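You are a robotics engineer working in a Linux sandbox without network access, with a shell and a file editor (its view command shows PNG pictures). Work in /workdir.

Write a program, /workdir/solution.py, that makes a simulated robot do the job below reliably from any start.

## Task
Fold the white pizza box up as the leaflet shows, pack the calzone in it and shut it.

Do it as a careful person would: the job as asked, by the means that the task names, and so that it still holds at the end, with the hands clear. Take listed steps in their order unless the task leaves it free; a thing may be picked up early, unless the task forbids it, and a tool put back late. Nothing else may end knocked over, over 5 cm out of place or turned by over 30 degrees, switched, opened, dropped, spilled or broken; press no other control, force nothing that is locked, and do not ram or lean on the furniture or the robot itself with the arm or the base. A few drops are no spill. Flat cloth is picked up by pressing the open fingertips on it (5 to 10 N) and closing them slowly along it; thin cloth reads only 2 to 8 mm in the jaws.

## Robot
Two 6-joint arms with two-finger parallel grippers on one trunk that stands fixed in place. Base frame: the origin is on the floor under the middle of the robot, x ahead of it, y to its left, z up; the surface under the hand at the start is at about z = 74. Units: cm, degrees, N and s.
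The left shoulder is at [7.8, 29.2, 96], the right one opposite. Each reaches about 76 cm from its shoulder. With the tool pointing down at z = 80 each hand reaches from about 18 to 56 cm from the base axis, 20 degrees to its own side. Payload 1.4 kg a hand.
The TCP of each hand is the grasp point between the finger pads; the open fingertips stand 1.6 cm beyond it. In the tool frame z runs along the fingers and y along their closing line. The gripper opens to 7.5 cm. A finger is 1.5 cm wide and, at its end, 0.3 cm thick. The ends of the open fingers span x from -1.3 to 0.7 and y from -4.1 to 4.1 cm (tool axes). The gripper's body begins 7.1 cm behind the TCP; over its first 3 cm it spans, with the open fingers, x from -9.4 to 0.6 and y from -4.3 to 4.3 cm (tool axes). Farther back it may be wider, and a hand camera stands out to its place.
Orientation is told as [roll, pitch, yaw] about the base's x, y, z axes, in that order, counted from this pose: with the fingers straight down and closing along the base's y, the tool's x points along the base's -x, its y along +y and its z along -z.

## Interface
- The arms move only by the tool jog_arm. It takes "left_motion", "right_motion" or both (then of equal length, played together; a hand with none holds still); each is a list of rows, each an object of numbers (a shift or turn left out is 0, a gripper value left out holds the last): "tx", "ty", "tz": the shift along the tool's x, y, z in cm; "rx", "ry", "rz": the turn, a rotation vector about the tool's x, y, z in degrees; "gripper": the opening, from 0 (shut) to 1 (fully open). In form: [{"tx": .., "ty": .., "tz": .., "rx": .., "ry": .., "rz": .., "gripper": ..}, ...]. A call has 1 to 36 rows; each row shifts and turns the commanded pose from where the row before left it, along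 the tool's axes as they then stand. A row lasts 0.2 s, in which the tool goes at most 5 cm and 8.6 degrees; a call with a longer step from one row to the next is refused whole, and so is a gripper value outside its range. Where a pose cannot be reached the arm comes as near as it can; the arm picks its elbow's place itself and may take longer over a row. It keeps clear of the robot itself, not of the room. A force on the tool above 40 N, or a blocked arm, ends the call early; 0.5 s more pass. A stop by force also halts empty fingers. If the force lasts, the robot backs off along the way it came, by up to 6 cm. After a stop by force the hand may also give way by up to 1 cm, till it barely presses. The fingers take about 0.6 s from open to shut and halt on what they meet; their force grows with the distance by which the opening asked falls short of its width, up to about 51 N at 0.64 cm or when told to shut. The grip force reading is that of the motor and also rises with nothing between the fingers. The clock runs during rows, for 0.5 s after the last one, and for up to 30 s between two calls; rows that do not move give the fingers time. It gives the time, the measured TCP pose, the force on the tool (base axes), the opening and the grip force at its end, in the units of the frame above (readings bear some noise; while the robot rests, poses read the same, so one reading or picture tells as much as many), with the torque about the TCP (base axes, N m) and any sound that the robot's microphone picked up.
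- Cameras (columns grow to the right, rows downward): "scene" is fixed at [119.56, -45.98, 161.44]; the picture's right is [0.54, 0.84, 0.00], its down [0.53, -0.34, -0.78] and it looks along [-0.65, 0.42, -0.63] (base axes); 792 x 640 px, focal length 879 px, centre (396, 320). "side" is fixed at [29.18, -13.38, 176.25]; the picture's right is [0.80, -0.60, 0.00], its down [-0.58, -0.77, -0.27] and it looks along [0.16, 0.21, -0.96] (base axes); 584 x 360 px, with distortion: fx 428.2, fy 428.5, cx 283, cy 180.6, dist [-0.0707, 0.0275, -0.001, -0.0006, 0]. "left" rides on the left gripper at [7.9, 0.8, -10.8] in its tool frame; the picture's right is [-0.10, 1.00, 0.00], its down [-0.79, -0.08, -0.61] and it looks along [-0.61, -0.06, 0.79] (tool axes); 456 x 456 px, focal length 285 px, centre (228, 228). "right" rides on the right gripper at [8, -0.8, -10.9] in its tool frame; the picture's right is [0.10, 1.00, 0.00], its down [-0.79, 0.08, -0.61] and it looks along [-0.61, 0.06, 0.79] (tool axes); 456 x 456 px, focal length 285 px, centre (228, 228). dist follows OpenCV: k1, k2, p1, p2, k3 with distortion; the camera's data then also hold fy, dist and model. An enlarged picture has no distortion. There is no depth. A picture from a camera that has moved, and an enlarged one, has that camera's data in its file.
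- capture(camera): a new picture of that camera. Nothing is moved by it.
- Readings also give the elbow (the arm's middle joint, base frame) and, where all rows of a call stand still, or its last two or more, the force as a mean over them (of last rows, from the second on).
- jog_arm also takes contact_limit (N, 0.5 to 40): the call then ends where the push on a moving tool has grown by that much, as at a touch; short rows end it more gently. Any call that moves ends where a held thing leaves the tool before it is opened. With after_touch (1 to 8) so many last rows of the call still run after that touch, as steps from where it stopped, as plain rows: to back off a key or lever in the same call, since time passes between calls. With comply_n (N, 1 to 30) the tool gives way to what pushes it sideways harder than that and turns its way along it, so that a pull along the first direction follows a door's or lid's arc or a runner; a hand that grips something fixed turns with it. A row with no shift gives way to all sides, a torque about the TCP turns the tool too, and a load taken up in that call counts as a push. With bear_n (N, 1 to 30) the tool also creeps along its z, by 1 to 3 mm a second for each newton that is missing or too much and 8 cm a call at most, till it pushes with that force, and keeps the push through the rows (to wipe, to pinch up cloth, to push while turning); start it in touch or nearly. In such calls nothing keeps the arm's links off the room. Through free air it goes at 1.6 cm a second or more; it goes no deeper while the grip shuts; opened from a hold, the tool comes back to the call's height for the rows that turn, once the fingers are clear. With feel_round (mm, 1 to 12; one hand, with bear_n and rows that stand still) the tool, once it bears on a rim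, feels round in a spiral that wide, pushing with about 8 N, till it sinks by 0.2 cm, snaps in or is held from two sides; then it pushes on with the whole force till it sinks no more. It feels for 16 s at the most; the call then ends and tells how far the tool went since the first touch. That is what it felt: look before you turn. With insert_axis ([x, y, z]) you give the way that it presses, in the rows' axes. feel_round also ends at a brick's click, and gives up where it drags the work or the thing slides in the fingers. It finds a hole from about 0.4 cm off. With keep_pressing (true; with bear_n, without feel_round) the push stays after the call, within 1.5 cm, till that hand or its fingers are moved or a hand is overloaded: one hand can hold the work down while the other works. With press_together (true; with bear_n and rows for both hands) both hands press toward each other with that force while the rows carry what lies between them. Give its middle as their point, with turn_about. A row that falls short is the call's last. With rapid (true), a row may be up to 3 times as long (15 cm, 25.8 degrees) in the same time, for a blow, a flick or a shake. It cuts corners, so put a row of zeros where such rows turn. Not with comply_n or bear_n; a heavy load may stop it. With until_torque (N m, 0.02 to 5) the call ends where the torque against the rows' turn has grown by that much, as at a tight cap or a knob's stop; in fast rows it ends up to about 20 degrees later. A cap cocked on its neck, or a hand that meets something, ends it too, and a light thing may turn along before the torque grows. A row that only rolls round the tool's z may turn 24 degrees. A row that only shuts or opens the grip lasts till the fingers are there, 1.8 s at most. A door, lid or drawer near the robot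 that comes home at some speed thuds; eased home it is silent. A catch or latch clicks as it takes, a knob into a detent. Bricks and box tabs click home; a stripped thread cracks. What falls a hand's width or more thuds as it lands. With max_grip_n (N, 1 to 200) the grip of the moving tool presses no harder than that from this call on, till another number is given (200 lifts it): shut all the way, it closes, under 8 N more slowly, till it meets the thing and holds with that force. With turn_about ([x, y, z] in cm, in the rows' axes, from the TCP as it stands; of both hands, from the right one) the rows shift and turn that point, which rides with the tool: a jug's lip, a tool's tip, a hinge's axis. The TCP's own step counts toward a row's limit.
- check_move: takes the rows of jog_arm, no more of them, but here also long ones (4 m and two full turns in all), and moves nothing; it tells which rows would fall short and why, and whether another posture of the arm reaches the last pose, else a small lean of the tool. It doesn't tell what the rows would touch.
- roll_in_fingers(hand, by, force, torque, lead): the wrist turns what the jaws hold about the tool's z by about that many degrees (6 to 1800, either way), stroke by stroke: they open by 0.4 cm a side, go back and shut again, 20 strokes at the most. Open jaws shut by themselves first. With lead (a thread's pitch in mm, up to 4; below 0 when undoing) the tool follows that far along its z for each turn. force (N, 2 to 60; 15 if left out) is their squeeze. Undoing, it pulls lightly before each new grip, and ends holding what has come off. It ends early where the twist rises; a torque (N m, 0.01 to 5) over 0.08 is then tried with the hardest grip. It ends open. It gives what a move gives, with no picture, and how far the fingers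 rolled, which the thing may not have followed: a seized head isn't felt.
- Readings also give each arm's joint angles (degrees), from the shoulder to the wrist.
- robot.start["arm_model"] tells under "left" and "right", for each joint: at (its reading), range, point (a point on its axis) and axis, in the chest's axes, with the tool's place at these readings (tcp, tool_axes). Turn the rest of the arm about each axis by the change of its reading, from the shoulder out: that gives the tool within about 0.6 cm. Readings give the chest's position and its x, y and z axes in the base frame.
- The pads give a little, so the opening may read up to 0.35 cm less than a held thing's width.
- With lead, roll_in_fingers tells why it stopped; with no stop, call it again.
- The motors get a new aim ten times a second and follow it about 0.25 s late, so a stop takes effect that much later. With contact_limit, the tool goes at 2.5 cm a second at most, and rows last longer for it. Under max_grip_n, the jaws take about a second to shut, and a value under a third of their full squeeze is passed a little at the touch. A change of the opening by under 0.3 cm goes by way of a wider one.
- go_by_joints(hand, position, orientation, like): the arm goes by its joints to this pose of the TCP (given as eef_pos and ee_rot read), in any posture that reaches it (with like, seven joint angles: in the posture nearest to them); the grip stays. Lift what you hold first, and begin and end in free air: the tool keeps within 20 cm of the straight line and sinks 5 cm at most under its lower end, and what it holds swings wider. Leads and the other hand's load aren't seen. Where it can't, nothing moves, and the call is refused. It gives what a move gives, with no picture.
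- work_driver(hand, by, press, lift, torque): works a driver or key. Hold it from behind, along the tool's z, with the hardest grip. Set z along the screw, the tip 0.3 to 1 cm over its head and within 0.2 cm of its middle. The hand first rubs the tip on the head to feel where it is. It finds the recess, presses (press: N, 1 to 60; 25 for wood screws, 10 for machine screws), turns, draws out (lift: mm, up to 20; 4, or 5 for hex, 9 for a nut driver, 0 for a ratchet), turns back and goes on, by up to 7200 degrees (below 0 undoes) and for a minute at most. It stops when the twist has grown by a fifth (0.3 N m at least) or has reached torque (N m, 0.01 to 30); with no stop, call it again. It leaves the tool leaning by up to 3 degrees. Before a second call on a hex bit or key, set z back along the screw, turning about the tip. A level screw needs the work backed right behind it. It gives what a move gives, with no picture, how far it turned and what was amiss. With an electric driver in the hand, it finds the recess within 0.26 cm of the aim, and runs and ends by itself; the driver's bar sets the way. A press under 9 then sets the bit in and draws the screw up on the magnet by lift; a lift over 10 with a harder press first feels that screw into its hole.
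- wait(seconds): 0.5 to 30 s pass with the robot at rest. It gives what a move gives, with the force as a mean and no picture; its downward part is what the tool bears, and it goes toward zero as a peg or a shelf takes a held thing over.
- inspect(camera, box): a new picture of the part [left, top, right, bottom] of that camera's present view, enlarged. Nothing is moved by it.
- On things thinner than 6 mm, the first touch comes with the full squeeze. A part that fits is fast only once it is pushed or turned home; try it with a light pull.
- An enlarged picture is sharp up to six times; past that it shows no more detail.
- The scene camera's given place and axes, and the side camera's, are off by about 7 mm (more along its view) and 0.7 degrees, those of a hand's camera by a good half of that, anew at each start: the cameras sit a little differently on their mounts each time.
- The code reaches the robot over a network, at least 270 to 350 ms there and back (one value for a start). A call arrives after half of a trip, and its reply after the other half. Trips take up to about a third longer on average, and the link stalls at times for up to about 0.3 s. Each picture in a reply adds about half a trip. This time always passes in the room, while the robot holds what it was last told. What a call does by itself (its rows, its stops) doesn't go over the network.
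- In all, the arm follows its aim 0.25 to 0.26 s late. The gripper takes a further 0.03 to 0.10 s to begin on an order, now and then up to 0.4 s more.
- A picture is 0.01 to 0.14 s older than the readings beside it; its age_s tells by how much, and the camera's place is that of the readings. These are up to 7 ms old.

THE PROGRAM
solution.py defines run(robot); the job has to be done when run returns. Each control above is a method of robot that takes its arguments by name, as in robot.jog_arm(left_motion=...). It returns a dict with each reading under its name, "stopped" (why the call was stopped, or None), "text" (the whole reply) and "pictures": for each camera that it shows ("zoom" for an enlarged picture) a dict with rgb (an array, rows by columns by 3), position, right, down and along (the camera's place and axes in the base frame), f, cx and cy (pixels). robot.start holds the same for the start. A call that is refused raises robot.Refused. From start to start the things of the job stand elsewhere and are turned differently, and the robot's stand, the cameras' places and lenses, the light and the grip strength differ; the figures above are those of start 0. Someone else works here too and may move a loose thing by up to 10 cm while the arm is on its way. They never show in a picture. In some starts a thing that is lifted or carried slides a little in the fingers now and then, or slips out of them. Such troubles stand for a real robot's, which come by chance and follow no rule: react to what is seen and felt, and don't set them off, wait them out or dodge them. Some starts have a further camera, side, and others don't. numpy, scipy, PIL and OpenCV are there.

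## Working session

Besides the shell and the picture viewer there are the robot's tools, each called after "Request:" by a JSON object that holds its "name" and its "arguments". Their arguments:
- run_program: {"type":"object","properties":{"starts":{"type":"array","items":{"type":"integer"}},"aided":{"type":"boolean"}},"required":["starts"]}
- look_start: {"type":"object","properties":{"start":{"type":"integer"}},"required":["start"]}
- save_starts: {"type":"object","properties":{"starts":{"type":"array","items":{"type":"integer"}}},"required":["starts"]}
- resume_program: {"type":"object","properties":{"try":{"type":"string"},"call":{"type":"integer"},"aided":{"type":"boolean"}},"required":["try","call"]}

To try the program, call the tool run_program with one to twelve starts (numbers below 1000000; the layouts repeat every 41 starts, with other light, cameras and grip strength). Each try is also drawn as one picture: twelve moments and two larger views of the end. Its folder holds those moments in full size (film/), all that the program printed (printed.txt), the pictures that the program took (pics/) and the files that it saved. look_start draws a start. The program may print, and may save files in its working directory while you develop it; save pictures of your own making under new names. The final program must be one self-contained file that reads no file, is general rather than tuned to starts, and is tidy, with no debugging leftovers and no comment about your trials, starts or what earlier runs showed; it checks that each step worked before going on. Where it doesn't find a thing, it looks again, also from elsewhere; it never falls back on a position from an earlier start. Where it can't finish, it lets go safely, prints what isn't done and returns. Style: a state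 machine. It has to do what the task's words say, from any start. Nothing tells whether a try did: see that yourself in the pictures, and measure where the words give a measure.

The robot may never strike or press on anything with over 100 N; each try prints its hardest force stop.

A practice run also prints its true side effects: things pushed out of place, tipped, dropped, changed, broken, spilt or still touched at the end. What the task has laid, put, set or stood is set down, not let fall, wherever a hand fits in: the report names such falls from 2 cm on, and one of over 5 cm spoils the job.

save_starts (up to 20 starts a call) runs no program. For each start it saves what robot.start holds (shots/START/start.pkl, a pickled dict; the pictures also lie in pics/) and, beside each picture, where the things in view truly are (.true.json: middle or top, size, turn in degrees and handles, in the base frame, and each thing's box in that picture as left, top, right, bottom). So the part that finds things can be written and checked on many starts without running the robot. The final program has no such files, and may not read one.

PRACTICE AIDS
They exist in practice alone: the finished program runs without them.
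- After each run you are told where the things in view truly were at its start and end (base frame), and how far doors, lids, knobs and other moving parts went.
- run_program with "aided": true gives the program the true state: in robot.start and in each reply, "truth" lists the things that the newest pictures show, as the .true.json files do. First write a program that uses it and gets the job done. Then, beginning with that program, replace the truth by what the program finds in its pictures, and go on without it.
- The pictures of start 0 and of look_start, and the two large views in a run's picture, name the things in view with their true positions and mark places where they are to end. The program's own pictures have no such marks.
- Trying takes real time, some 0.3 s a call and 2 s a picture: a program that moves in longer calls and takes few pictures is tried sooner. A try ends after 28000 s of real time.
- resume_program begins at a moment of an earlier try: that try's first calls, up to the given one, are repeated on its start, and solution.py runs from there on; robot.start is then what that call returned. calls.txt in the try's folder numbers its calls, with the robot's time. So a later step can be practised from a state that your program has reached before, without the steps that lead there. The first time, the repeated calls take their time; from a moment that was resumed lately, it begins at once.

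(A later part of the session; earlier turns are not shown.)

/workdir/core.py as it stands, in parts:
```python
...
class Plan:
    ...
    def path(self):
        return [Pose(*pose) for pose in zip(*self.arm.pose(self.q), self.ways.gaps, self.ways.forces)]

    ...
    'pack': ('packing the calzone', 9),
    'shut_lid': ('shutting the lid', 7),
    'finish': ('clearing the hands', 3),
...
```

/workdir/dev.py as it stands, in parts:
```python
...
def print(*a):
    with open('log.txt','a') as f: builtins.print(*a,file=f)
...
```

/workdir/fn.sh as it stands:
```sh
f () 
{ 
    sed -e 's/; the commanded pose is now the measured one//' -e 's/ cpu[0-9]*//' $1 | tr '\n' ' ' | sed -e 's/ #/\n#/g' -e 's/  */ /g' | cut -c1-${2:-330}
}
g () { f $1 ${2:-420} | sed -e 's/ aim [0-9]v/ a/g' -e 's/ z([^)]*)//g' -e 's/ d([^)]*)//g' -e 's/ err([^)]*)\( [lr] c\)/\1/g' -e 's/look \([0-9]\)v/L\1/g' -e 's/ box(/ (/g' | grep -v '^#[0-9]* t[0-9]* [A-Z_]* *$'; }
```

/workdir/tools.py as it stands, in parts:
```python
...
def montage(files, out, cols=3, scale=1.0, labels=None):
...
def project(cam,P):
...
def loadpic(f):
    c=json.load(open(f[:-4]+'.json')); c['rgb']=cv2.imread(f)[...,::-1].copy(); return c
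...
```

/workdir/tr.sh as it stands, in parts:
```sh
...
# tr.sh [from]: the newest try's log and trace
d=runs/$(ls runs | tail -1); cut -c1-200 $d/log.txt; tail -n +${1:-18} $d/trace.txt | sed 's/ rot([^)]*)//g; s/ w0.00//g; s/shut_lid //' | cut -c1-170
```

```bash
cd /workdir; . ./fn.sh; g runs/093_start214/log.txt 230 | cut -c1-230; echo; g runs/093_start230/log.txt 200 | tail -22
```

```text
#0 t0 SURVEY calibrate box (50.8 18.1 15.5) leaf [ 85.15 22.25 -103.56] board [ 59.35 -14. -7.5 ] edge None
#8 t7 CALIBRATE crease_front box (50.9 19.1 17.1) leaf [ 84.7 23.6 -101.87] board [ 60.25 -12.65 -3.75] edge (2, np.float64(35.5)) gauge [-0.42 1.3 1.82] scene (0.2 0.1 1.4 -1.8 0.7 0.7) side (0.3 0.0 0.0 -0.1 0.3 -0.2) left (0.1 
#42 t105 CREASE_FRONT goal (50.9 25.1 5.1) 1s slide a l c0.0 L4 (51.1 24.8 9.4) a l c4.2 L4 (51.2 24.9 8.1) iw=15
#71 t159 CREASE_FRONT a l c2.3 L4 (51.3 24.9 7.3) iw=26
#86 t184 RAISE_SIDES goal (51.3 24.9 31.3) 1s slide a l c0.0 L6 (50.9 24.4 13.1) goal (50.9 24.4 37.1) 1s slide a l c0.0 look
#150 t285 RAISE_SIDES a l c2.4 L4 (50.0 24.3 23.6) ls=27
#162 t308 RAISE_SIDES a l c0.3 a r c1.2 L4 (50.0 24.4 23.7) ls=41 lfe=0 lbe=0
#206 t390 RAISE_SIDES a l c0.4 a r c1.1 L4 (50.0 24.4 23.7) ls=41 lfe=0 lbe=0
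#245 t470 RAISE_SIDES a l c0.4 a r c1.1 L4 (50.0 24.4 23.7) ls=44 lfe=0 lbe=0
#285 t544 RAISE_SIDES a l c0.3 a r c1.2 !! 320 ['stopped in row 1 (left hand): the force on the tool passed its limit at 40 N (the read
#320 t591 RECOVER L4 (51.0 25.0 25.3) ls=78 lfe=-0 lbe=-0
#326 t597 RAISE_SIDES goal (49.0 19.0 61.3) 1s carry a l c0.3 L4 (49.1 19.1 60.0) a l c0.9 L4 (49.0 19.0 60.2) rs=1
#348 t646 RAISE_SIDES a l c0.6 L4 (48.6 18.5 59.9) rs=29
#360 t670 RAISE_SIDES a r c4.4 !! 365 ['stopped in row 8 (right hand): the arm was blocked (hand on something outside)'] Trouble while raising the side walls: the right hand was stopped: stopp
#365 t685 RECOVER L4 (48.6 18.5 59.8) 
#370 t688 RAISE_SIDES goal (48.6 10.5 67.8) 2s carry a l c0.4 L4 (48.6 10.4 67.2) a r c1.1 a l c0.4 
#415 t785 FOLD_EARS a r c1.2 a l c2.3 L4 err(-0.3 0.1 0.0) (49.8 9.3 62.2) rs=95 rbe=0
#459 t856 FOLD_EARS a r c1.2 a l c1.9 L4 err(-0.3 0.1 0.0) (51.1 8.1 58.4) iw=30 rs=95 rbe=1
#506 t929 FOLD_EARS a r c1.3 a l c1.9 L4 (52.4 7.1 56.4) rs=95 rbe=1
#554 t1002 FOLD_EARS a r c1.5 a l c1.9 L4 (53.6 5.8 55.0) rs=94 rfe=-44 rbe=4
#601 t1076 FOLD_EARS a r c1.6 a l c1.8 L5 err(0.5 0.0 -0.3) Erfe+40 BAD (55.6 3.6 48.1) rs=93 rfe=-82 rbe=14
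#651 t1158 FOLD_EARS a err(0.5 0.3 -0.1) Erfe+40 BAD r c1.4 a Erfe+40 BAD l c1.7 L4 err(0.4 0.1 -0.3) Erfe+41 BAD (55.6 3.7 48.1) rs=91 rbe=94
#681 t1212 FOLD_EARS a err(0.3 -0.1 -0.2) Erfe+41 BAD l c4.7 a err(0.8 0.3 -0.2) Erfe+41 BAD r c2.3 L4 err(0.4 0.1 -0.2) Erfe+40 BAD (55.6 3.7 4
#708 t1278 FOLD_EARS goal (47.6 13.7 20.2) 1s carry a err(0.4 -0.4 -0.2) Erfe+40 BAD l c0.7 L6 err(0.4 -0.0 -0.2) Erfe+21 BAD (54.2 4.1 48.2) iw=27 ls=64 lbe=71 rfe=-63 goal (48.2 16.
#770 t1410 FOLD_EARS a Erfe+21 BAD r c2.3 a err(-0.1 -0.4 -0.5) Erfe+21 BAD l c0.6 L4 Erfe+20 BAD (48.0 14.6 24.9) ls=64 lbe=94
#801 t1470 FOLD_EARS goal (42.0 14.6 -35.1) 4s carry a err(-0.0 -0.3 -0.2) Erfe+20 BAD l c0.3 L4 err(0.1 -0.4 -0.1) Erfe+20 BAD (41.2 14.7 -33.9) a err(0.1 -0.3 0.2) Erfe+20 BAD
#844 t1566 SQUARE_SIDES a l c0.0 L4 err(0.1 -0.4 -0.2) (41.0 14.8 -34.2) ls=63
#854 t1586 SQUARE_SIDES a l c0.0 L4 err(0.2 -0.4 -0.2) (41.0 14.8 -34.2) ls=63
#863 t1599 SQUARE_SIDES a l c0.0 L4 err(0.2 -0.4 -0.2) (41.0 14.8 -34.2) ls=63
#872 t1612 SQUARE_SIDES a l c0.0 L4 err(0.2 -0.4 -0.2) (41.0 14.8 -34.2) ls=63
#881 t1624 SQUARE_SIDES a l c0.0 L4 err(0.2 -0.4 -0.2) (41.0 14.8 -34.2) ls=63
#890 t1637 SQUARE_SIDES a l c0.0 L4 err(0.2 -0.4 -0.2) (41.0 14.8 -34.2) ls=63
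#899 t1649 SQUARE_SIDES a l c0.0 L4 err(0.1 -0.4 -0.2) (41.0 14.8 -34.2) ls=63
#908 t1662 SQUARE_SIDES a l c0.0 L4 err(0.1 -0.4 -0.2) (41.0 14.8 -34.2) ls=63
#917 t1675 SQUARE_SIDES a l c0.0 L4 err(0.1 -0.4 -0.2) (41.0 14.8 -34.3) ls=63
#926 t1687 SQUARE_SIDES a l c0.0 L4 err(0.2 -0.4 -0.1) (40.8 15.0 -34.8) rs=92
#935 t1701 RAISE_FRONT a l c0.0 a r c1.0 L4 err(0.2 -0.4 -0.2) (41.2 15.5 -35.0) fw=46
#970 t1762 ROLL_FRONT a l c0.7 a r c0.7 L4 err(0.2 -0.5 -0.1) Eiw-5 Els-7 (41.3 15.5 -35.1) fw=52 wt=11 iw=30
#1011 t1815 SQUARE_SIDES a err(0.2 -0.6 -0.7) Eiw-5 Els-7 l c0.0 L4 err(0.1 -0.4 -0.2) Eiw-5 Els-7 (41.2 15.6 -35.2) ls=68
#1021 t1838 SQUARE_SIDES a err(0.2 -0.5 -0.7) Eiw-5 Els-6 l c0.0 L4 err(0.1 -0.4 -0.1) Eiw-4 Els-5 (41.2 15.6 -35.3) ls=67
#1030 t1850 SQUARE_SIDES a err(0.1 -0.5 -0.7) Eiw-4 Els-5 l c0.0 L4 err(0.1 -0.4 -0.1) Eiw-4 Els-5 (41.2 15.6 -35.3) ls=67
#1039 t1863 SQUARE_SIDES a err(0.1 -0.6 -0.5) Eiw-4 Els-5 l c0.0 L4 err(0.1 -0.4 -0.1) Eiw-4 Els-5 (41.2 15.6 -35.3) ls=67 STOPPED END t1876 calls 1048 pics 353 

#0 t0 SURVEY calibrate box (36.9 17.5 37.2) leaf [ 59.5 48.8 -49.3] board [61.6 -4.1 -5.62] edge None
#8 t7 CALIBRATE crease_front box (37.5 16.7 36.3) leaf [ 60.4 47.9 -49.3] board [61.6 -5.45 -7.5 ] edge (44, np.float64(21.2)) gauge [ 1.05 -0.45 -0.91] scene (0.1 0.7 -1.2 -0.2 -1.2 0.1) side (-0.4 -
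#43 t111 CREASE_FRONT a r c1.5 L4 (37.7 16.3 36.6) iw=16
#55 t140 CREASE_FRONT a r c1.5 L4 (37.8 16.2 36.7) iw=27
#67 t161 RAISE_SIDES a l c0.0 L4 (37.9 16.3 37.0) ls=11
#80 t188 RAISE_SIDES a l c0.0 L4 (38.2 16.6 37.3) ls=24
#92 t211 RAISE_SIDES a l c0.3 a r c1.5 L4 (38.2 16.7 37.3) ls=90 lfe=-22 lbe=-22
#133 t290 RAISE_SIDES a l c0.0 L4 (38.4 16.7 37.4) rs=14
#146 t321 RAISE_SIDES a l c0.0 L4 (37.6 16.3 36.4) rs=27
#158 t344 RAISE_SIDES a r c0.9 a l c0.3 L5 (37.7 16.3 36.3) rs=89 rfe=-17 rbe=-17
#191 t418 FOLD_EARS a l c0.3 a r c1.4 L5 (37.7 16.2 36.4) ls=79 lfe=89
#219 t476 FOLD_EARS a r c1.1 a l c1.1 L4 (37.7 16.2 36.4) rs=80 rbe=93
#248 t539 FOLD_EARS goal (31.7 12.2 0.4) 4s carry a l c0.0 L4 Ers-5 (31.3 12.2 1.1) rs=89 a l c0.7 a r c1.7 z
#289 t629 FOLD_EARS goal (33.2 4.2 -34.9) 2s carry a l c0.0 L4 (32.3 4.8 -34.2) rs=89 a r c0.3 a
#327 t714 SQUARE_SIDES a l c0.0 L4 (33.4 3.7 -34.7) ls=90
#337 t731 RAISE_FRONT goal (39.4 -0.3 -22.7) 2s carry a r c0.1 L4 (39.1 0.1 -22.9) a l c0.0 aim 1
#371 t803 ROLL_FRONT a l c0.3 a r c0.0 L4 (39.1 0.2 -23.2) fw=52 iw=64
#422 t857 ROLL_FRONT a l c0.3 a r c0.0 L4 Eiw+5 (39.1 0.1 -23.5) fw=52
#464 t904 ROLL_FRONT a Eiw+5 l c0.3 a err(-0.5 0.0 -0.1) Eiw+4 r c0.0 L4 (39.1 0.2 -23.8) fw=52
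#506 t952 ROLL_FRONT a l c0.3 a r c0.0 L4 (39.0 0.1 -24.2) fw=52 rfe=89
#556 t1009 ROLL_FRONT a l c0.3 a r c0.0 L4 (39.1 0.1 -24.4) fw=52 rfe=92
#598 t1057 SQUARE_SIDES STOPPED END t1057 calls 598 pics 250 
```

```bash
cd /workdir; awk '$1>=168 && $1<=200' runs/093_start214/trace.txt | cut -c1-120; echo; awk '$1>=380 && $1<=415' runs/093_start230/trace.txt | cut -c1-170; grep -a "c1.2 z\|c1.1 z" runs/093_start214/log.txt | head -4; ls runs/093_start214/film
```

```text
168 sweep l goal(3.0 0.0 3.5) lag(0.0 0.1 -0.2) rot(-0 0 -0) f(0 0 0) w0.00 
169 sweep l goal(3.0 0.0 0.5) lag(0.2 -0.3 0.4) rot(-0 -1 -1) f(0 0 -16) w0.00 
175 sweep r goal(-15.5 -2.9 3.2) lag(-0.2 -0.3 -0.2) rot(-0 -0 0) f(0 0 0) w0.00 
176 sweep r goal(-13.7 -2.9 1.2) lag(-0.4 0.2 -0.4) rot(-0 1 0) f(2 -0 -0) w0.00 
177 sweep r goal(-13.0 -2.9 2.3) lag(-0.3 0.0 -0.2) rot(0 1 0) f(4 -0 2) w0.00 
178 sweep r goal(-12.2 -2.9 3.1) lag(-0.5 0.0 -0.4) rot(-0 2 0) f(4 -0 2) w0.00 
179 sweep r goal(-12.2 -2.9 3.1) lag(-0.5 0.0 -0.5) rot(-0 2 -0) f(3 -0 2) w0.00 
180 sweep r goal(-12.2 -2.9 3.1) lag(-0.4 0.1 -0.3) rot(0 1 -0) f(3 -0 2) w0.00 
181 sweep r goal(-11.1 -2.9 3.7) lag(0.6 0.1 0.3) rot(1 -0 -0) f(2 -0 2) w0.00 
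182 sweep r goal(-11.1 -2.9 3.7) lag(0.4 0.0 0.1) rot(1 -0 -1) f(4 0 1) w0.00 
183 sweep r goal(-10.1 -2.9 4.1) lag(0.5 0.1 0.3) rot(0 -0 -1) f(5 1 -0) w0.00 
184 sweep r goal(-9.2 -2.9 4.4) lag(0.8 -0.0 0.8) rot(0 -1 -1) f(6 1 -2) w0.00 
185 sweep r goal(-9.2 -2.9 4.4) lag(0.6 -0.0 0.7) rot(0 -1 -1) f(7 1 -2) w0.00 
186 sweep r goal(-9.2 -2.9 4.4) lag(0.5 -0.0 0.7) rot(0 -1 -1) f(7 1 -1) w0.00 
187 sweep r goal(-8.2 -2.9 4.4) lag(0.4 0.0 0.7) rot(-0 -0 -1) f(7 1 -2) w0.00 
188 sweep r goal(-8.2 -2.9 4.4) lag(-0.3 0.3 0.1) rot(0 1 -0) f(7 0 -1) w0.00 
189 sweep r goal(-7.2 -2.9 4.1) lag(-1.4 0.3 -1.5) rot(-1 3 0) f(5 0 -1) w0.00 
190 sweep r goal(-7.2 -2.9 4.1) lag(-1.3 0.4 -0.8) rot(-0 3 0) f(4 0 -1) w0.00 
191 sweep r goal(-7.2 -2.9 4.1) lag(-0.5 0.4 -0.1) rot(0 1 -0) f(1 0 -1) w0.00 
192 sweep r goal(-6.2 -2.9 3.6) lag(1.1 0.3 1.3) rot(1 -2 -1) f(-1 0 -1) w0.00 
193 sweep r goal(-6.2 -2.9 3.6) lag(0.4 0.1 0.7) rot(1 -0 -1) f(0 0 -1) w0.00 
194 sweep r goal(-6.2 -2.9 3.6) lag(0.3 0.0 0.6) rot(0 -0 -1) f(0 0 0) w0.00 
195 sweep r goal(-5.5 -2.9 2.9) lag(0.7 -0.1 0.2) rot(0 -0 -1) f(-1 -0 0) w0.00 
196 sweep r goal(-5.5 -2.9 2.9) lag(0.2 0.0 0.3) rot(0 0 -1) f(1 0 -1) w0.00 
197 sweep r goal(-4.8 -2.9 1.8) lag(1.1 -0.0 1.2) rot(1 -2 -1) f(-1 0 -1) w0.00 
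198 sweep r goal(-4.8 -2.9 1.8) lag(0.7 0.2 1.1) rot(1 -1 -1) f(0 0 -1) w0.00 
199 sweep r goal(-4.8 -2.9 1.8) lag(0.3 -0.0 0.6) rot(0 -0 -1) f(0 0 0) w0.00 

381 roll_front r goal(-5.0 -17.6 8.4) lag(0.2 0.0 0.0) rot(0 -0 -0) f(0 0 0) w4.08 | b(-0.0 0.0 -1.4) 
383 roll_front r goal(-5.0 -15.4 6.7) lag(-0.2 0.1 0.2) rot(0 -0 -1) f(0 0 0) w4.08 | fw55 iw30 b(-0.0 0.0 -1.4) 
385 roll_front r goal(-5.0 -10.8 6.9) lag(-0.2 -0.2 -0.1) rot(-0 0 -0) f(0 1 0) w4.08 | fw86 wt3 iw33 b(-0.0 0.0 -1.4) 
387 roll_front r goal(-5.0 -8.8 6.7) lag(-0.1 0.3 -0.2) rot(0 -0 -0) f(-0 2 -0) w4.05 | fw90 wt8 iw44 b(-0.0 0.0 -1.4) 
389 roll_front r goal(-5.0 -7.5 5.8) lag(-0.1 -0.1 -0.5) rot(-0 -0 -0) f(0 3 -1) w4.08 | wt14 iw58 lfe92 b(-0.0 0.0 -1.4) 
391 roll_front r goal(-5.0 -7.5 5.8) lag(-0.0 -0.1 -0.5) rot(-0 -1 -0) f(-1 3 -3) w4.08 | b(-0.0 0.0 -1.4) 
393 roll_front r goal(-5.0 -7.5 4.7) lag(-0.1 -0.2 -1.1) rot(-1 -1 0) f(0 3 -3) w4.08 | iw68 b(-0.0 0.0 -1.4) 
395 roll_front r goal(-5.0 -7.5 4.7) lag(-0.0 -0.1 -1.0) rot(-1 -1 0) f(-1 3 -6) w4.05 | b(-0.1 0.1 -1.4) 
397 roll_front r goal(-5.0 -7.5 4.7) lag(0.0 -0.1 -1.0) rot(-0 -1 0) f(-2 3 -9) w4.08 | b(-0.1 0.1 -1.4) 
399 roll_front r goal(-5.0 -7.7 3.9) lag(-0.1 -0.2 -1.5) rot(-1 -2 1) f(0 3 -3) w3.43 | wt12 iw81 b(-0.1 0.1 -1.4) 
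401 roll_front r goal(-5.0 -7.7 3.9) lag(0.0 -0.2 -1.4) rot(-0 -2 0) f(-1 3 -7) w3.43 | b(-0.1 0.1 -1.4) 
403 roll_front r goal(-5.0 -7.7 3.9) lag(0.0 -0.1 -1.4) rot(-0 -2 1) f(-2 3 -11) w3.43 | b(-0.1 0.1 -1.4) 
405 roll_front r goal(-5.0 -8.1 3.1) lag(0.0 -0.2 -2.1) rot(-1 -2 1) f(0 3 -3) w2.58 | iw93 lfe93 b(-0.1 0.1 -1.4) 
407 roll_front r goal(-5.0 -8.1 3.1) lag(0.1 -0.2 -1.9) rot(-0 -2 1) f(-1 3 -9) w2.55 | b(-0.1 0.1 -1.7) 
409 roll_front r goal(-5.0 -8.1 3.1) lag(0.0 -0.2 -2.0) rot(-1 -2 1) f(-2 3 -11) w2.55 | b(-0.1 0.1 -1.7) 
411 roll_front r goal(-5.0 -8.5 2.5) lag(0.1 -0.2 -2.6) rot(-1 -2 1) f(0 3 -3) w1.70 | wt10 iw108 rfe94 b(-0.1 0.1 -1.5) 
413 roll_front r goal(-5.0 -8.5 2.5) lag(0.0 -0.2 -2.5) rot(-1 -2 1) f(-2 3 -10) w1.67 | b(-0.1 0.1 -1.5) 
415 roll_front r goal(-5.0 -8.5 2.5) lag(0.1 -0.2 -2.4) rot(-0 -2 1) f(-2 3 -11) w1.67 | b(-0.1 0.1 -1.5) 
   aim 4v r c1.2 z(0.5 0.3 -0.8) d(-0.0 0.1 0.2)
   aim 1v err(-0.6 -0.0 -0.3) r c1.1 z(0.7 0.1 -0.7) d(-0.5 0.0 -0.0)
   aim 1v err(-0.4 -0.1 -0.5) r c1.1 z(0.7 0.1 -0.7) d(-0.2 0.1 0.1)
   aim 4v err(-0.3 -0.1 -0.1) r c1.2 z(0.5 0.3 -0.8) d(0.1 0.1 0.2)
00_0s.png
01_88s.png
02_201s.png
03_320s.png
04_664s.png
05_1024s.png
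06_1416s.png
07_1776s.png
08_1796s.png
09_1801s.png
10_1807s.png
11_1878s.png
```

```bash
cd /workdir; ls runs/093_start230/pics | grep png | tr '\n' ' ' | cut -c1-1500; grep -a -n "ROLL_FRONT" -A4 runs/093_start230/log.txt | head -12; cat tools.py | head -40; grep -a "^39[0-9] \|^40[0-9] " runs/093_start230/calls.txt | head -3
```

```text
000_left.png 000_right.png 000_scene.png 000_side.png 002_left.png 003_right.png 004_zoom.png 005_zoom.png 008_left.png 009_right.png 012_left.png 014_left.png 017_left.png 021_left.png 024_left.png 029_left.png 032_left.png 035_left.png 037_right.png 041_right.png 044_right.png 047_right.png 049_right.png 052_right.png 054_right.png 057_right.png 060_right.png 063_right.png 066_right.png 068_left.png 069_right.png 070_zoom.png 071_zoom.png 074_right.png 077_right.png 080_right.png 082_left.png 083_right.png 084_zoom.png 085_zoom.png 089_left.png 092_left.png 095_left.png 097_left.png 098_right.png 099_zoom.png 100_zoom.png 102_left.png 106_left.png 109_left.png 111_left.png 112_right.png 113_zoom.png 114_zoom.png 116_left.png 121_right.png 122_left.png 123_zoom.png 124_zoom.png 157_left.png 158_right.png 159_zoom.png 160_zoom.png 164_left.png 167_left.png 170_left.png 172_left.png 173_right.png 174_zoom.png 175_zoom.png 177_left.png 180_left.png 183_left.png 185_left.png 186_right.png 187_zoom.png 188_zoom.png 191_right.png 196_left.png 219_left.png 220_right.png 221_zoom.png 222_zoom.png 224_right.png 227_left.png 232_right.png 249_left.png 250_right.png 251_zoom.png 252_zoom.png 255_right.png 258_right.png 262_left.png 283_left.png 284_right.png 285_zoom.png 286_zoom.png 289_left.png 294_left.png 295_right.png 296_zoom.png 297_zoom.png 299_left.png 303_right.png 326_left.png 327_right.png 329_zoom.png 330_zoom.png 333_left.png 337_left.png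 338_right.png 339_zoom.png 340_zo
76:#371 t803 cpu45 ROLL_FRONT
77-   aim 1v l c0.3 z(0.3 -0.1 -0.9) d(-0.1 0.1 0.0)
78-   aim 1v err(0.0 -0.0 1.4) r c0.0 z(-0.4 0.4 -0.8) d(0.5 -0.2 0.1)
79-   look 4v box(39.1 0.2 -23.2) fw=52 iw=64
80-#422 t857 cpu49 SQUARE_SIDES
--
82:#422 t857 cpu49 ROLL_FRONT
83-   aim 1v err(-0.4 -0.1 0.1) l c0.3 z(0.3 -0.1 -0.9) d(-0.3 -0.1 0.0)
84-   aim 1v err(-0.5 0.0 0.2) r c0.0 z(-0.4 0.4 -0.8) d(-0.4 0.1 0.0)
85-   look 4v Eiw+5 box(39.1 0.1 -23.5) fw=52
86-#464 t904 cpu52 SQUARE_SIDES
--
import json, pickle, numpy as np, cv2, glob, os
from PIL import Image
def montage(files, out, cols=3, scale=1.0, labels=None):
    ims=[cv2.imread(f) if isinstance(f,str) else f for f in files]
    ims=[cv2.resize(i,None,fx=scale,fy=scale,interpolation=cv2.INTER_AREA if scale<1 else cv2.INTER_CUBIC) for i in ims]
    h=max(i.shape[0] for i in ims); w=max(i.shape[1] for i in ims)
    rows=(len(ims)+cols-1)//cols
    M=np.zeros((rows*h,cols*w,3),np.uint8)
    for k,i in enumerate(ims):
        r,c=divmod(k,cols); M[r*h:r*h+i.shape[0],c*w:c*w+i.shape[1]]=i
        if labels: cv2.putText(M,str(labels[k]),(c*w+4,r*h+18),0,0.6,(0,255,255),2)
    cv2.imwrite(out,M)
def truth(s):
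    d={}
    for f in glob.glob(f'shots/{s}/pics/*.true.json'):
        for t in json.load(open(f))['things']: d[t['name']]=t
    return d
def project(cam,P):
    P=np.asarray(P,float)-np.asarray(cam['position'])
    x=P@np.asarray(cam['right']);y=P@np.asarray(cam['down']);z=P@np.asarray(cam['along'])
    z=np.where(z<1e-3,1e-3,z)
    x=x/z;y=y/z
    if cam.get('dist') is not None:
        k1,k2,p1,p2,k3=cam['dist'];r2=np.minimum(x*x+y*y,4)
        k=1+k1*r2+k2*r2*r2+k3*r2**3
        x,y=x*k+2*p1*x*y+p2*(r2+2*x*x),y*k+p1*(r2+2*y*y)+2*p2*x*y
    return np.stack([cam['f']*x+cam['cx'],cam.get('fy',cam['f'])*y+cam['cy']],-1)
def topview(cam,z=74.2,x0=-10,x1=100,y0=-50,y1=70,s=5):
    xs=x1-np.arange(int((x1-x0)*s))/s; ys=y1-np.arange(int((y1-y0)*s))/s
    X,Y=np.meshgrid(xs,ys,indexing='ij')
    uv=project(cam,np.stack([X,Y,np.full_like(X,z)],-1)).astype(np.float32)
    return cv2.remap(cam['rgb'][...,::-1].copy(),uv[...,0]-.5,uv[...,1]-.5,cv2.INTER_LINEAR)
def loadpic(f):
    c=json.load(open(f[:-4]+'.json')); c['rgb']=cv2.imread(f)[...,::-1].copy(); return c
def boxview(cam,B,u0=-17,u1=17,v0=-24,v1=18,s=30,z=0.3,grid=True):
    us=u0+(np.arange(int((u1-u0)*s))+.5)/s; vs=v1-(np.arange(int((v1-v0)*s))+.5)/s
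    V,U=np.meshgrid(vs,us,indexing='ij')
    P=B.c+np.stack([U,V,np.full_like(U,z)],-1)@B.R.T
    uv=project(cam,P).astype(np.float32)
    im=cv2.remap(cam['rgb'][...,::-1].copy(),uv[...,0]-.5,uv[...,1]-.5,cv2.INTER_CUBIC)
390 829.6 s jog_arm
391 830.0 s capture
392 831.4 s jog_arm
```

```bash
cd /workdir; python3 - <<'E'
from tools import *
fs=sorted(glob.glob('runs/093_start230/pics/*_scene.png'))[1:]
print([os.path.basename(f)[:3] for f in fs[:24]])
ims=[]
for f in [fs[k] for k in (3,5,6,9,12,16)]:
    c=loadpic(f); x,y=project(c,[35,-6,80]).astype(int); ims.append(cv2.imread(f)[y-70:y+50,x-80:x+80])
montage(ims,'v/a.png',3,2.6)
E
```

```text
['420', '422', '426', '428', '430', '432', '434', '436', '438', '440', '442', '444', '446', '448', '450', '452', '454', '456', '458', '460', '462', '472', '474', '478']
```

View /workdir/v/a.png

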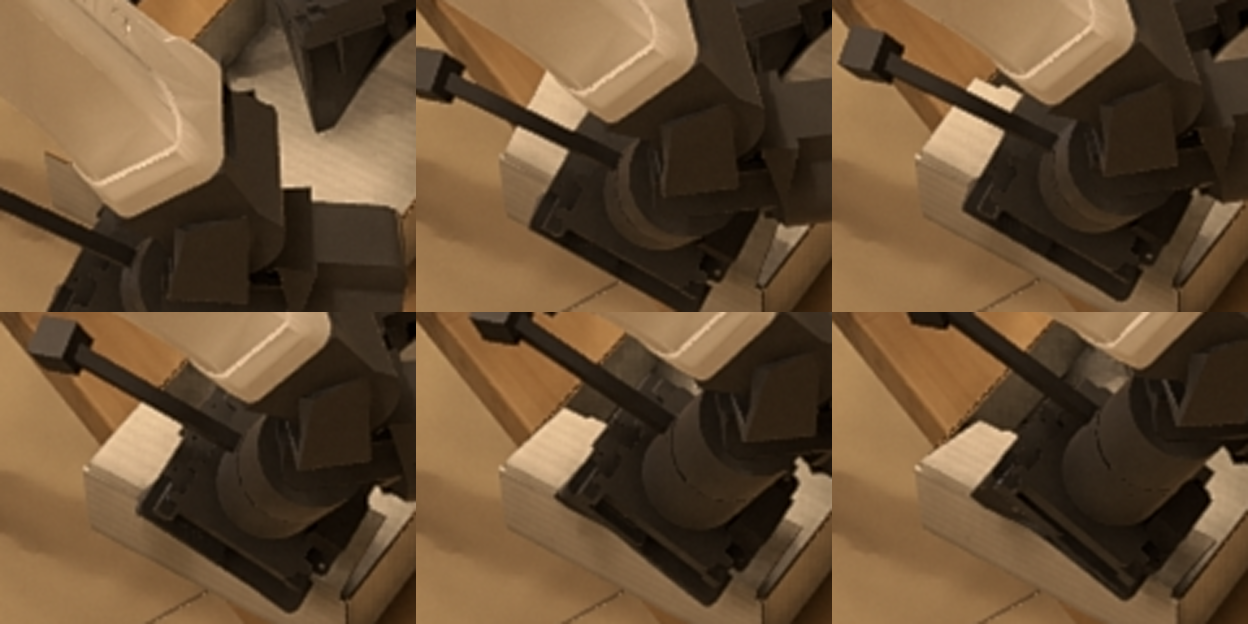

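```bash
cd /workdir; for n in 220 223 225 229 231 232 233; do echo "== $n"; grep -a "roll_front [lr] goal(-\?5.0" runs/093_start$n/trace.txt | head -16 | tail -14 | sed -e 's/roll_front//' -e 's/rot([^)]*)//' -e 's/goal(-\?5.0/(/' -e 's/ b(.*//' | awk '!s[$4 $5]++' | cut -c1-100; done
```

```text
== 220
483  r ( -10.8 6.9) lag(-0.3 -0.3 -0.2)  f(-0 1 0) w4.09 | fw89 iw33
485  r ( -8.8 6.7) lag(-0.0 0.1 -0.2)  f(-0 2 -0) w4.09 | fw91 wt9 iw47 lfe95
487  r ( -7.5 5.8) lag(-0.0 -0.0 -0.9)  f(-0 3 -1) w4.09 | wt14 iw59 lfe100
493  r ( -7.5 4.7) lag(0.0 -0.1 -1.0)  f(-0 3 -3) w3.99 | iw78 lfe103 rfe95
497  r ( -7.7 3.9) lag(0.0 -0.2 -0.7)  f(-0 3 -3) w3.60 | wt9 iw103 lfe101
501  r ( -8.0 3.1) lag(-0.1 -0.1 -0.8)  f(-0 3 -3) w2.62 | wt14 iw122
507  r ( -8.4 2.5) lag(-0.1 -0.6 -1.1)  f(-0 3 -3) w2.10 | wt20 lfe92
== 223
== 225
425  r ( -10.9 6.9) lag(0.1 0.0 -0.1)  f(-0 1 0) w4.09 | fw84 wt2 iw32
427  r ( -8.9 6.7) lag(0.0 0.4 -0.0)  f(0 2 -0) w4.06 | fw91 wt6 iw41
429  r ( -7.5 5.8) lag(0.1 0.2 -0.5)  f(-0 3 -1) w4.06 | wt13 iw59
431  r ( -7.5 4.7) lag(0.1 -0.3 -0.5)  f(-0 3 -3) w3.97 | wt15 iw80
433  r ( -7.7 3.9) lag(0.2 -0.4 -0.8)  f(-0 3 -3) w3.47 | wt13 iw97 rfe95
437  r ( -8.1 3.1) lag(0.2 -0.4 -0.8)  f(-0 3 -3) w2.51 | wt11 iw123 lfe93
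441  r ( -8.5 2.5) lag(0.3 -0.5 -0.9)  f(-0 3 -3) w1.74 | wt22 iw133 rfe91
447  r ( -8.7 2.0) lag(0.2 -0.2 -1.4)  f(0 0 0) w0.96 | wt47 iw127
== 229
396  r ( -10.9 6.9) lag(0.1 0.1 -0.1)  f(0 1 0) w4.08 | fw84 wt4
398  r ( -8.9 6.7) lag(0.2 0.5 -0.2)  f(0 2 -0) w4.07 | fw90 wt8 iw43
400  r ( -7.5 5.7) lag(0.3 0.2 -0.7)  f(0 3 -1) w4.07 | wt14 iw60
404  r ( -7.5 4.7) lag(0.3 -0.4 -0.6)  f(0 3 -3) w4.08 | iw83
408  r ( -7.7 3.9) lag(0.2 -0.4 -0.6)  f(0 3 -3) w3.35 | iw104
412  r ( -8.1 3.1) lag(0.3 -0.4 -0.8)  f(0 3 -3) w2.50 | iw126
416  r ( -8.5 2.5) lag(0.2 -0.4 -0.8)  f(0 3 -3) w1.66 | wt27 lfe91 rfe90
422  r ( -8.7 2.0) lag(0.2 -0.1 -1.2)  f(0 0 0) w0.88 | wt54 iw124
== 231
973  r ( -10.9 6.9) lag(0.3 -0.0 -0.1)  f(-0 1 0) w4.12 | fw86 wt4 iw32
975  r ( -8.9 6.7) lag(0.3 0.5 -0.1)  f(0 2 -0) w4.10 | fw91 wt11 iw43 lfe96
979  r ( -7.5 5.7) lag(0.5 0.1 -0.8)  f(-0 3 -1) w4.12 | wt17 iw58
983  r ( -7.5 4.7) lag(0.5 -0.3 -0.8)  f(-0 3 -3) w4.00 | iw77
987  r ( -7.7 3.9) lag(0.3 -0.3 -0.4)  f(-0 3 -3) w3.45 | iw107 lfe93
989  r ( -8.1 3.1) lag(0.3 -0.2 -0.9)  f(-0 3 -3) w2.45 | iw124 rfe95
995  r ( -8.5 2.5) lag(0.4 -0.2 -0.5)  f(-0 3 -3) w1.70 | wt31 iw131 rfe91
== 232
499  r ( -10.9 6.9) lag(0.2 -0.2 -0.1)  f(0 1 0) w4.10 | fw85 wt4 iw33
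501  r ( -8.9 6.7) lag(0.2 0.3 -0.1)  f(0 2 -0) w4.10 | fw90 wt8 iw42
503  r ( -7.5 5.7) lag(0.3 -0.2 -0.7)  f(0 3 -1) w4.10 | wt14 iw59
509  r ( -7.5 4.7) lag(0.3 -0.5 -0.8)  f(0 3 -3) w3.98 | iw79
513  r ( -7.7 3.9) lag(0.3 -0.5 -0.8)  f(0 3 -3) w3.39 | wt11 iw101
517  r ( -8.1 3.1) lag(0.4 -0.4 -0.5)  f(0 3 -3) w2.38 | fw89 wt8 iw130
521  r ( -8.5 2.5) lag(0.4 -0.6 -0.7)  f(0 3 -3) w1.72 | wt18 iw138
== 233
689  r ( -10.8 6.9) lag(-0.1 0.0 -0.2)  f(-0 1 0) w4.14 | fw86 wt3 iw33
691  r ( -8.8 6.7) lag(-0.0 0.2 -0.1)  f(-0 2 -1) w4.14 | fw90 wt8 iw45
693  r ( -7.5 5.8) lag(-0.1 0.1 -0.5)  f(-0 3 -1) w4.14 | wt14 iw60 rfe97
695  r ( -7.5 4.7) lag(-0.1 -0.2 -1.1)  f(-0 3 -3) w4.05 | iw71
701  r ( -7.7 3.9) lag(0.1 -0.1 0.0)  f(-0 3 -3) w3.41 | wt12 iw112
703  r ( -8.0 3.1) lag(0.1 -0.3 -0.6)  f(-0 3 -3) w2.68 | wt7 iw128 lfe97
707  r ( -8.4 2.5) lag(0.0 -0.2 -1.0)  f(-0 3 -3) w1.72 | wt12 iw140 lfe90 rfe90
713  r ( -8.7 2.0) lag(0.1 -0.0 -1.5)  f(0 0 0) w1.10 | wt37 iw131
```

```bash
cd /workdir; . ./fn.sh; g runs/093_start232/log.txt 210 | tail -22 | cut -c1-210; echo; g runs/093_start231/log.txt 260 | tail -6;  grep -a "shut_lid" runs/093_start231/trace.txt | sed -e 's/shut_lid//' -e 's/rot([^)]*)//g' -e 's/ w0.00//g' | tail -28 | cut -c1-190
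```

```text
#440 t881 SQUARE_SIDES a l c0.0 L4 (41.6 10.7 82.2) rs=92
#449 t894 RAISE_FRONT goal (29.6 10.7 18.2) 2s carry a l c0.0 L4 (29.5 10.7 18.4) a l c0.1 a r c0.3 z(0
#485 t960 ROLL_FRONT a l c1.4 a r c1.4 !! 536 ['heard: click, click'] L4 (29.5 10.7 18.6) fw=90 wt=84 iw
#544 t1036 FOLD_FLAP goal (29.5 -1.3 -1.4) 1s carry a r c0.0 L4 (29.6 -1.5 0.1) a l c0.4 L5 err(-0.3 
#568 t1086 FOLD_FLAP a l c0.4 L5 (29.6 -3.2 -0.1) lf=35
#583 t1120 FOLD_FLAP a r c0.7 a l c0.4 L4 (29.5 -3.1 0.0) lf=58
#611 t1161 FOLD_WINGS goal (31.5 -3.1 -20.0) 1s carry a r c0.0 L4 err(-0.3 -0.1 0.3) (31.5 -3.3 -18.0) a l c2.8 z(0.
#636 t1215 FOLD_WINGS a l c2.3 L6 (31.3 -3.1 -17.1) llw=14
#653 t1254 FOLD_WINGS a l c2.1 L5 (31.2 -3.1 -18.3) lf=54 llw=22
#669 t1292 FOLD_WINGS a r c1.1 a l c1.5 L4 (31.3 -3.1 -18.5) wt=82 iw=98 llw=94
#698 t1357 FOLD_WINGS goal (33.3 0.9 13.5) 1s carry a r c0.0 L4 err(-0.3 -0.2 0.2) (33.3 0.8 13.5) a l c1.3 z(-0.0 0.3 -0
#725 t1415 FOLD_WINGS a l c1.2 L5 err(-0.3 -0.1 -0.5) (32.9 0.3 16.1) rlw=9
#740 t1450 FOLD_WINGS a l c0.5 L5 Ellw-4 (32.3 -0.1 17.7) rlw=20
#754 t1479 FOLD_WINGS goal (30.3 -2.1 -14.3) 2s carry a err(-0.3 -0.5 1.2) Ellw-4 r c0.0 L4 err(-0.3 0.1 0.1) (30.4 -2.5 -13.4) wt=78 iw=101 a err(-0.6 0.1 -0
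#794 t1562 FOLD_WINGS goal (36.4 1.4 14.6) 2s carry a r c0.0 L4 err(-0.3 -0.2 -0.1) (36.3 1.4 14.6) a r c3.2 z(0.1 0.3 -0
#838 t1657 FOLD_WINGS a r c3.3 a l c1.7 L4 (36.5 1.6 14.8) rlw=20
#872 t1728 FOLD_WINGS a r c3.4 a l c0.9 L4 (36.5 1.6 14.9) rlw=20
#908 t1801 FOLD_WINGS a r c3.4 a l c1.7 L4 (36.5 1.6 14.9) rlw=20
#943 t1874 FOLD_WINGS a r c3.4 a l c0.9 L4 (36.5 1.6 14.9) rlw=20
#978 t1947 FOLD_WINGS a r c3.4 a l c1.7 L4 (36.5 1.6 14.9) rlw=20
#1013 t2020 FOLD_WINGS a r c3.4 a l c0.9 L4 (36.5 1.6 14.9) rlw=20
#1049 t2093 FOLD_WINGS a r c3.4 a l c1.7 L4 (36.5 1.6 14.9) rlw=20 STOPPED END t2168 cal

#1255 t2338 RAISE_LID a err(1.1 0.2 -0.2) BAD r c0.0 a err(0.7 0.1 -1.6) Erlw-5 l c0.3 L4 err(0.5 -0.2 -0.7) (32.0 -8.2 8.2) bw=13 rlw=92
#1272 t2372 PACK calzone (57.4 -13.6 75.2 -3.8) ([57.6, -13.9, 76.7], -11.0) calzone (57.4 -13.6 75.2 -3.8) ([57.6, -13.9, 76.7], -11.0) calzone (58.3 -11.7 75.2 -7.5) ([57.6, -13.9, 76.7], -11.0)
#1291 t2402 PACK calzone (32.3 -8.3 74.3 100.8) ([31.7, -8.8, 75.8], 100.0) calzone (32.3 -8.2 74.3 -78.3) ([31.7, -8.8, 75.8], 100.0)
#1295 t2402 SHUT_LID a r c1.3 a l c0.9 Trouble while shutting the lid: the flap does not go in behind the front wall
#1373 t2485 RECOVER L4 err(0.4 -0.3 -0.5) Ebw-4 El+6 Elf-9 Elbe-4 (32.0 -7.2 6.8) bw=50 l=45 lf=62 lbe=89
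#1378 t2488 SHUT_LID a err(1.2 0.7 0.2) Ebw-4 El+5 Elf-9 Elbe-4 BAD r c1.3 a err(1.2 0.7 0.2) Ebw-4 El+5 Elf-9 Elbe-4 BAD l c1.1 Trouble while shutting the lid: the box is not as it was STOPPED END t24
1323  l goal(-0.2 19.4 16.4) lag(-0.0 -0.1 -0.1)  f(1 1 2) | bw51 l9 b(-0.5 -0.7 1.1) 
1325  l goal(-0.2 16.0 18.0) lag(0.0 -0.2 -0.0)  f(1 0 1) | bw61 b(-0.5 -0.7 1.4) 
1327  l goal(-0.2 12.7 18.9) lag(-0.2 -0.0 -0.1)  f(1 -1 0) | bw71 b(-0.5 -0.7 1.1) 
1329  l goal(-0.2 9.5 19.2) lag(-0.1 0.1 0.1)  f(0 -1 -0) | bw81 b(-0.5 -0.7 1.4) 
1331  l goal(-0.2 7.0 19.1) lag(0.0 -0.0 0.0)  f(0 -0 -0) | bw88 b(-0.5 -0.7 1.4) 
1333  l goal(-0.2 4.6 18.5) lag(0.0 -0.2 -0.0)  f(0 -0 -0) | bw90 l16 b(-0.5 -0.7 1.4) 
1335  l goal(-0.2 2.3 17.4) lag(-0.0 -0.1 -0.2)  f(0 -1 -1) | l27 b(-0.5 -0.7 1.4) 
1337  l goal(-0.2 0.3 16.0) lag(-0.1 0.2 0.0)  f(0 -2 -2) | l39 b(-0.5 -0.7 1.4) 
1339  l goal(-0.2 -1.5 14.2) lag(-0.1 0.0 -0.2)  f(0 -1 -2) | l48 b(-0.5 -0.7 1.4) 
1341  l goal(-0.2 -2.8 12.3) lag(0.0 0.0 -0.0)  f(0 -1 -2) | l60 b(-0.5 -0.7 1.4) 
1343  l goal(-0.2 -3.5 10.9) lag(0.0 -0.0 0.0)  f(0 -1 -2) | l67 b(-0.5 -0.7 1.4) 
1345  r goal(0.3 -12.0 9.2) lag(0.3 -0.3 0.3)  f(0 0 0) | b(-0.5 -0.7 1.4) 
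1347  l goal(-0.2 -3.5 10.9) lag(0.1 -0.0 -0.0)  f(-0 -0 -1) r goal(0.3 -10.5 9.2) lag(0.3 -0.1 0.0)  f(0 0 0) | b(-0.5 -0.7 1.4) 
1349  l goal(-0.2 -3.5 10.9) lag(0.1 -0.1 0.1)  f(0 -1 -1) r goal(0.3 -9.4 7.8) lag(0.1 -0.3 -0.4)  f(0 2 1) | bw89 l70 lf80 b(-0.5 -0.6 1.4) 
1351  l goal(-0.2 -3.5 10.9) lag(0.1 -0.1 0.2)  f(0 -1 -2) r goal(0.3 -8.5 7.2) lag(-0.0 -0.4 -0.3)  f(1 3 -0) | bw86 l74 lf85 lbe94 b(-0.4 -0.1 1.7) 
1353  l goal(-0.2 -3.5 10.9) lag(0.1 -0.1 0.2)  f(0 -1 -2) r goal(0.3 -7.6 6.9) lag(-0.0 -0.3 -0.2)  f(0 2 -0) | lf88 lbe92 b(-0.3 0.6 1.1) 
1355  l goal(-0.2 -3.5 10.9) lag(0.1 -0.1 0.2)  f(0 -1 -2) r goal(0.3 -6.9 6.8) lag(-0.0 -0.3 -0.1)  f(0 2 -0) | l76 lf89 b(-0.2 1.2 0.4) 
1357  l goal(-0.2 -3.8 10.2) lag(0.2 -0.3 0.3)  f(0 -1 -2) r goal(0.3 -7.0 5.9) lag(-0.0 -0.3 -0.2)  f(0 1 -0) | l79 lf85 lbe90 b(-0.2 1.5 0.1) 
1359  l goal(-0.2 -4.0 9.6) lag(0.1 -0.1 -0.3)  f(1 -1 -2) r goal(0.3 -7.1 5.1) lag(-0.1 0.0 -0.5)  f(0 1 -0) | bw88 l77 b(-0.2 1.5 0.1) 
1361  l goal(-0.2 -4.2 8.9) lag(0.1 -0.1 -0.9)  f(1 -3 -5) r goal(0.3 -7.1 5.1) lag(-0.1 0.1 -0.2)  f(1 2 -3) | bw90 l74 lf87 b(-0.2 1.5 0.1) 
1363  l goal(-0.2 -4.2 8.9) lag(0.1 -0.1 -0.8)  f(1 -5 -8) r goal(0.3 -7.1 5.1) lag(-0.1 0.1 -0.2)  f(1 3 -3) | b(-0.2 1.5 0.1) 
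1365  l goal(-0.2 -4.2 8.9) lag(0.1 -0.1 -0.8)  f(1 -6 -9) r goal(0.3 -7.1 5.1) lag(-0.1 0.1 -0.2)  f(1 3 -5) | b(-0.2 1.5 0.1) 
1367  l goal(-0.2 -4.4 8.0) lag(0.2 -0.0 -1.7)  f(1 -5 -10) r goal(0.3 -7.3 5.4) lag(-0.2 0.1 0.2)  f(1 3 -5) | b(-0.1 1.4 -0.2) tilt2 
1369  l goal(-0.2 -4.4 8.0) lag(0.2 -0.0 -1.7)  f(1 -5 -10) r goal(0.3 -7.3 5.4) lag(-0.1 0.0 0.2)  f(0 3 -4) | b(-0.1 1.4 -0.5) tilt1 
1371  l goal(-0.2 -4.4 8.0) lag(0.1 -0.0 -1.7)  f(1 -5 -10) r goal(0.3 -7.3 5.4) lag(-0.2 0.0 0.1)  f(0 3 -4) | b(-0.1 1.4 -0.8) tilt1 
1373  l goal(-0.2 36.1 9.1) lag(0.4 0.3 0.2)  f(0 0 0) | bw50 l45 b(-0.1 1.4 -0.8) 
1382  r goal(0.1 -12.6 3.3) lag(-0.1 0.3 -0.2)  f(0 0 0) | lf62 b(-1.3 -0.6 -0.2) 
1384  r goal(0.1 -9.7 3.3) lag(0.2 0.1 0.4)  f(0 0 0) | b(-1.3 -0.6 -0.2) 
```

```bash
cd /workdir; for n in 220 223 225 229 233; do echo "== $n" $(grep -a -o "lf=[0-9]*" runs/093_start$n/log.txt | tr '\n' ' '); grep -a "shut_lid . goal.* [lr] goal" runs/093_start$n/trace.txt | sed -e 's/.*|//' | tr '\n' ';' | sed -e 's/  */ /g' -e 's/[lr][bf]e[0-9]* //g' -e 's/[lr]lw[0-9]* //g' -e 's/b(-\?[0-9.]* \([-0-9.]*\) [-0-9.]*)/[\1]/g'; echo; done; awk '$1>=812 && $1<=835' runs/093_start232/trace.txt | cut -c1-110; grep -a "c1.7 z\|c0.9 z" runs/093_start232/log.txt | tail -3
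```

```text
== 220 lf=16 lf=32 lf=63 lf=85
 [-0.1] ; lf61 [-0.1] ; lf68 [-0.1] ; lf84 [-0.1] ; lf96 [-0.1] ; lf108 [-0.1] ; [-0.2] ; l68 [-0.5] ; [-0.5] ; lf109 [-0.5] ; l81 lf123 [-0.5] ; bw87 l84 lf121 [-0.5] ; [-0.4] ; [-0.4] ; [-0.4] ; [-0.4] ; l94 lf86 rs90 [-0.7] ;
== 223 lf=18 lf=35 lf=59 lf=86
 [-0.4] ; [-0.4] ; lf65 [-0.3] ; l67 lf81 [-0.3] ; lf94 [-0.3] ; lf107 [-0.3] ; [-0.3] ; l71 lf110 [-0.3] ; l76 lf118 [-0.3] ; bw87 l85 [-0.3] ; lf115 [-0.2] ; lf112 [-0.2] ; l94 lf86 [-0.3] ;
== 225 lf=16 lf=32 lf=59 lf=86
 [-0.6] ; [-0.6] ; [-0.6] ; lf66 [-0.6] ; lf70 [-0.6] ; lf89 [-0.6] ; lf106 [-0.7] ; lf119 [-0.7] ; [-0.7] ; lf122 [-1.1] ; [-1.1] ; l72 [-1.1] ; bw87 l84 lf120 [-0.5] ; [-0.5] ; lf118 [-0.5] ; [-0.6] ; l86 [-0.6] ; [-0.6] ; bw90 l92 lf88 ls90 [-0.8] ;
== 229 lf=14 lf=30 lf=54 lf=42 lf=68 lf=85
 [-0.2] ; lf74 [-0.2] ; lf86 [-0.2] ; lf102 [-0.2] ; lf113 [-0.2] ; [-0.2] ; [-0.2] ; l73 [-0.3] ; bw87 l85 lf122 [-0.3] ; [-0.3] ; [-0.3] ; lf123 [-0.3] ; [-0.3] ; l94 lf85 [-1.7] ;
== 233 lf=22 lf=59 lf=86
 [-0.2] ; [-0.2] ; lf62 [-0.2] ; lf83 [-0.2] ; lf96 [-0.2] ; lf112 [-0.2] ; [-0.2] ; [-0.2] ; lf109 [-0.2] ; l72 lf105 [-0.2] ; [-0.2] ; bw88 l88 lf114 [-0.2] ; [-0.2] ; lf110 [-0.2] ; bw90 l92 lf89 [-0.0] ;
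812 sweep l goal(13.0 21.5 0.6) lag(0.5 -0.0 0.5) rot(-0 -1 0) f(-2 0 0) w0.00 
813 sweep l goal(12.6 21.5 1.6) lag(0.5 -0.0 0.4) rot(-0 -1 0) f(-4 0 2) w0.00 
814 sweep l goal(12.6 21.5 1.6) lag(0.6 -0.0 0.4) rot(-0 -1 0) f(-3 -0 3) w0.00 
815 sweep l goal(12.6 21.5 1.6) lag(0.5 -0.0 0.1) rot(-0 -1 0) f(-2 -0 4) w0.00 
816 sweep l goal(12.0 21.5 2.4) lag(0.2 0.0 0.0) rot(-0 -1 0) f(-3 -0 5) w0.00 
817 sweep l goal(11.2 21.5 3.1) lag(1.7 -0.3 -0.5) rot(-1 -4 -0) f(-3 -0 5) w0.00 
818 sweep l goal(11.2 21.5 3.1) lag(1.1 -0.2 -0.3) rot(-0 -3 -0) f(-1 -0 3) w0.00 
819 sweep l goal(11.2 21.5 3.1) lag(0.4 0.1 -0.3) rot(0 -1 0) f(0 -0 3) w0.00 
820 sweep l goal(10.3 21.5 3.6) lag(-0.0 0.0 0.2) rot(0 -0 0) f(1 0 1) w0.00 
821 sweep l goal(9.3 21.5 3.9) lag(0.0 -0.0 0.2) rot(0 -0 0) f(0 0 1) w0.00 
822 sweep l goal(8.4 21.5 4.0) lag(-0.1 -0.0 0.3) rot(0 -0 1) f(1 0 1) w0.00 
823 sweep l goal(7.5 21.5 3.9) lag(-0.2 0.0 0.3) rot(0 -0 1) f(1 -0 1) w0.00 
824 sweep l goal(6.6 21.5 3.6) lag(-0.3 0.0 0.3) rot(0 0 1) f(1 -0 1) w0.00 
825 sweep l goal(5.8 21.5 3.1) lag(-0.6 0.1 0.3) rot(1 1 1) f(1 -0 1) w0.00 
826 sweep l goal(5.8 21.5 3.1) lag(-0.3 0.1 0.1) rot(1 1 1) f(1 -0 2) w0.00 
827 sweep l goal(5.1 21.5 2.4) lag(-0.7 0.2 -0.0) rot(1 1 1) f(1 -0 1) w0.00 
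828 sweep l goal(5.1 21.5 2.4) lag(-0.1 0.0 0.1) rot(0 0 1) f(1 -0 1) w0.00 
829 sweep l goal(4.6 21.5 1.3) lag(-1.0 0.4 -0.1) rot(1 2 0) f(2 -0 1) w0.00 
830 sweep l goal(4.6 21.5 1.3) lag(-0.4 0.2 -0.0) rot(0 1 1) f(1 0 0) w0.00 
832 sweep l goal(14.8 21.5 8.1) lag(0.4 0.4 0.3) rot(0 -1 0) f(0 0 0) w0.00 
   aim 1v err(-0.4 -0.2 -0.5) l c1.7 z(-0.3 0.1 -1.0) d(0.1 -0.3 0.0)
   aim 1v err(-0.3 -0.1 -0.6) l c0.9 z(-0.2 -0.1 -1.0) d(0.2 -0.2 0.1)
   aim 1v err(-0.3 -0.3 -0.5) l c1.7 z(-0.3 0.1 -1.0) d(0.2 -0.4 0.1)
```

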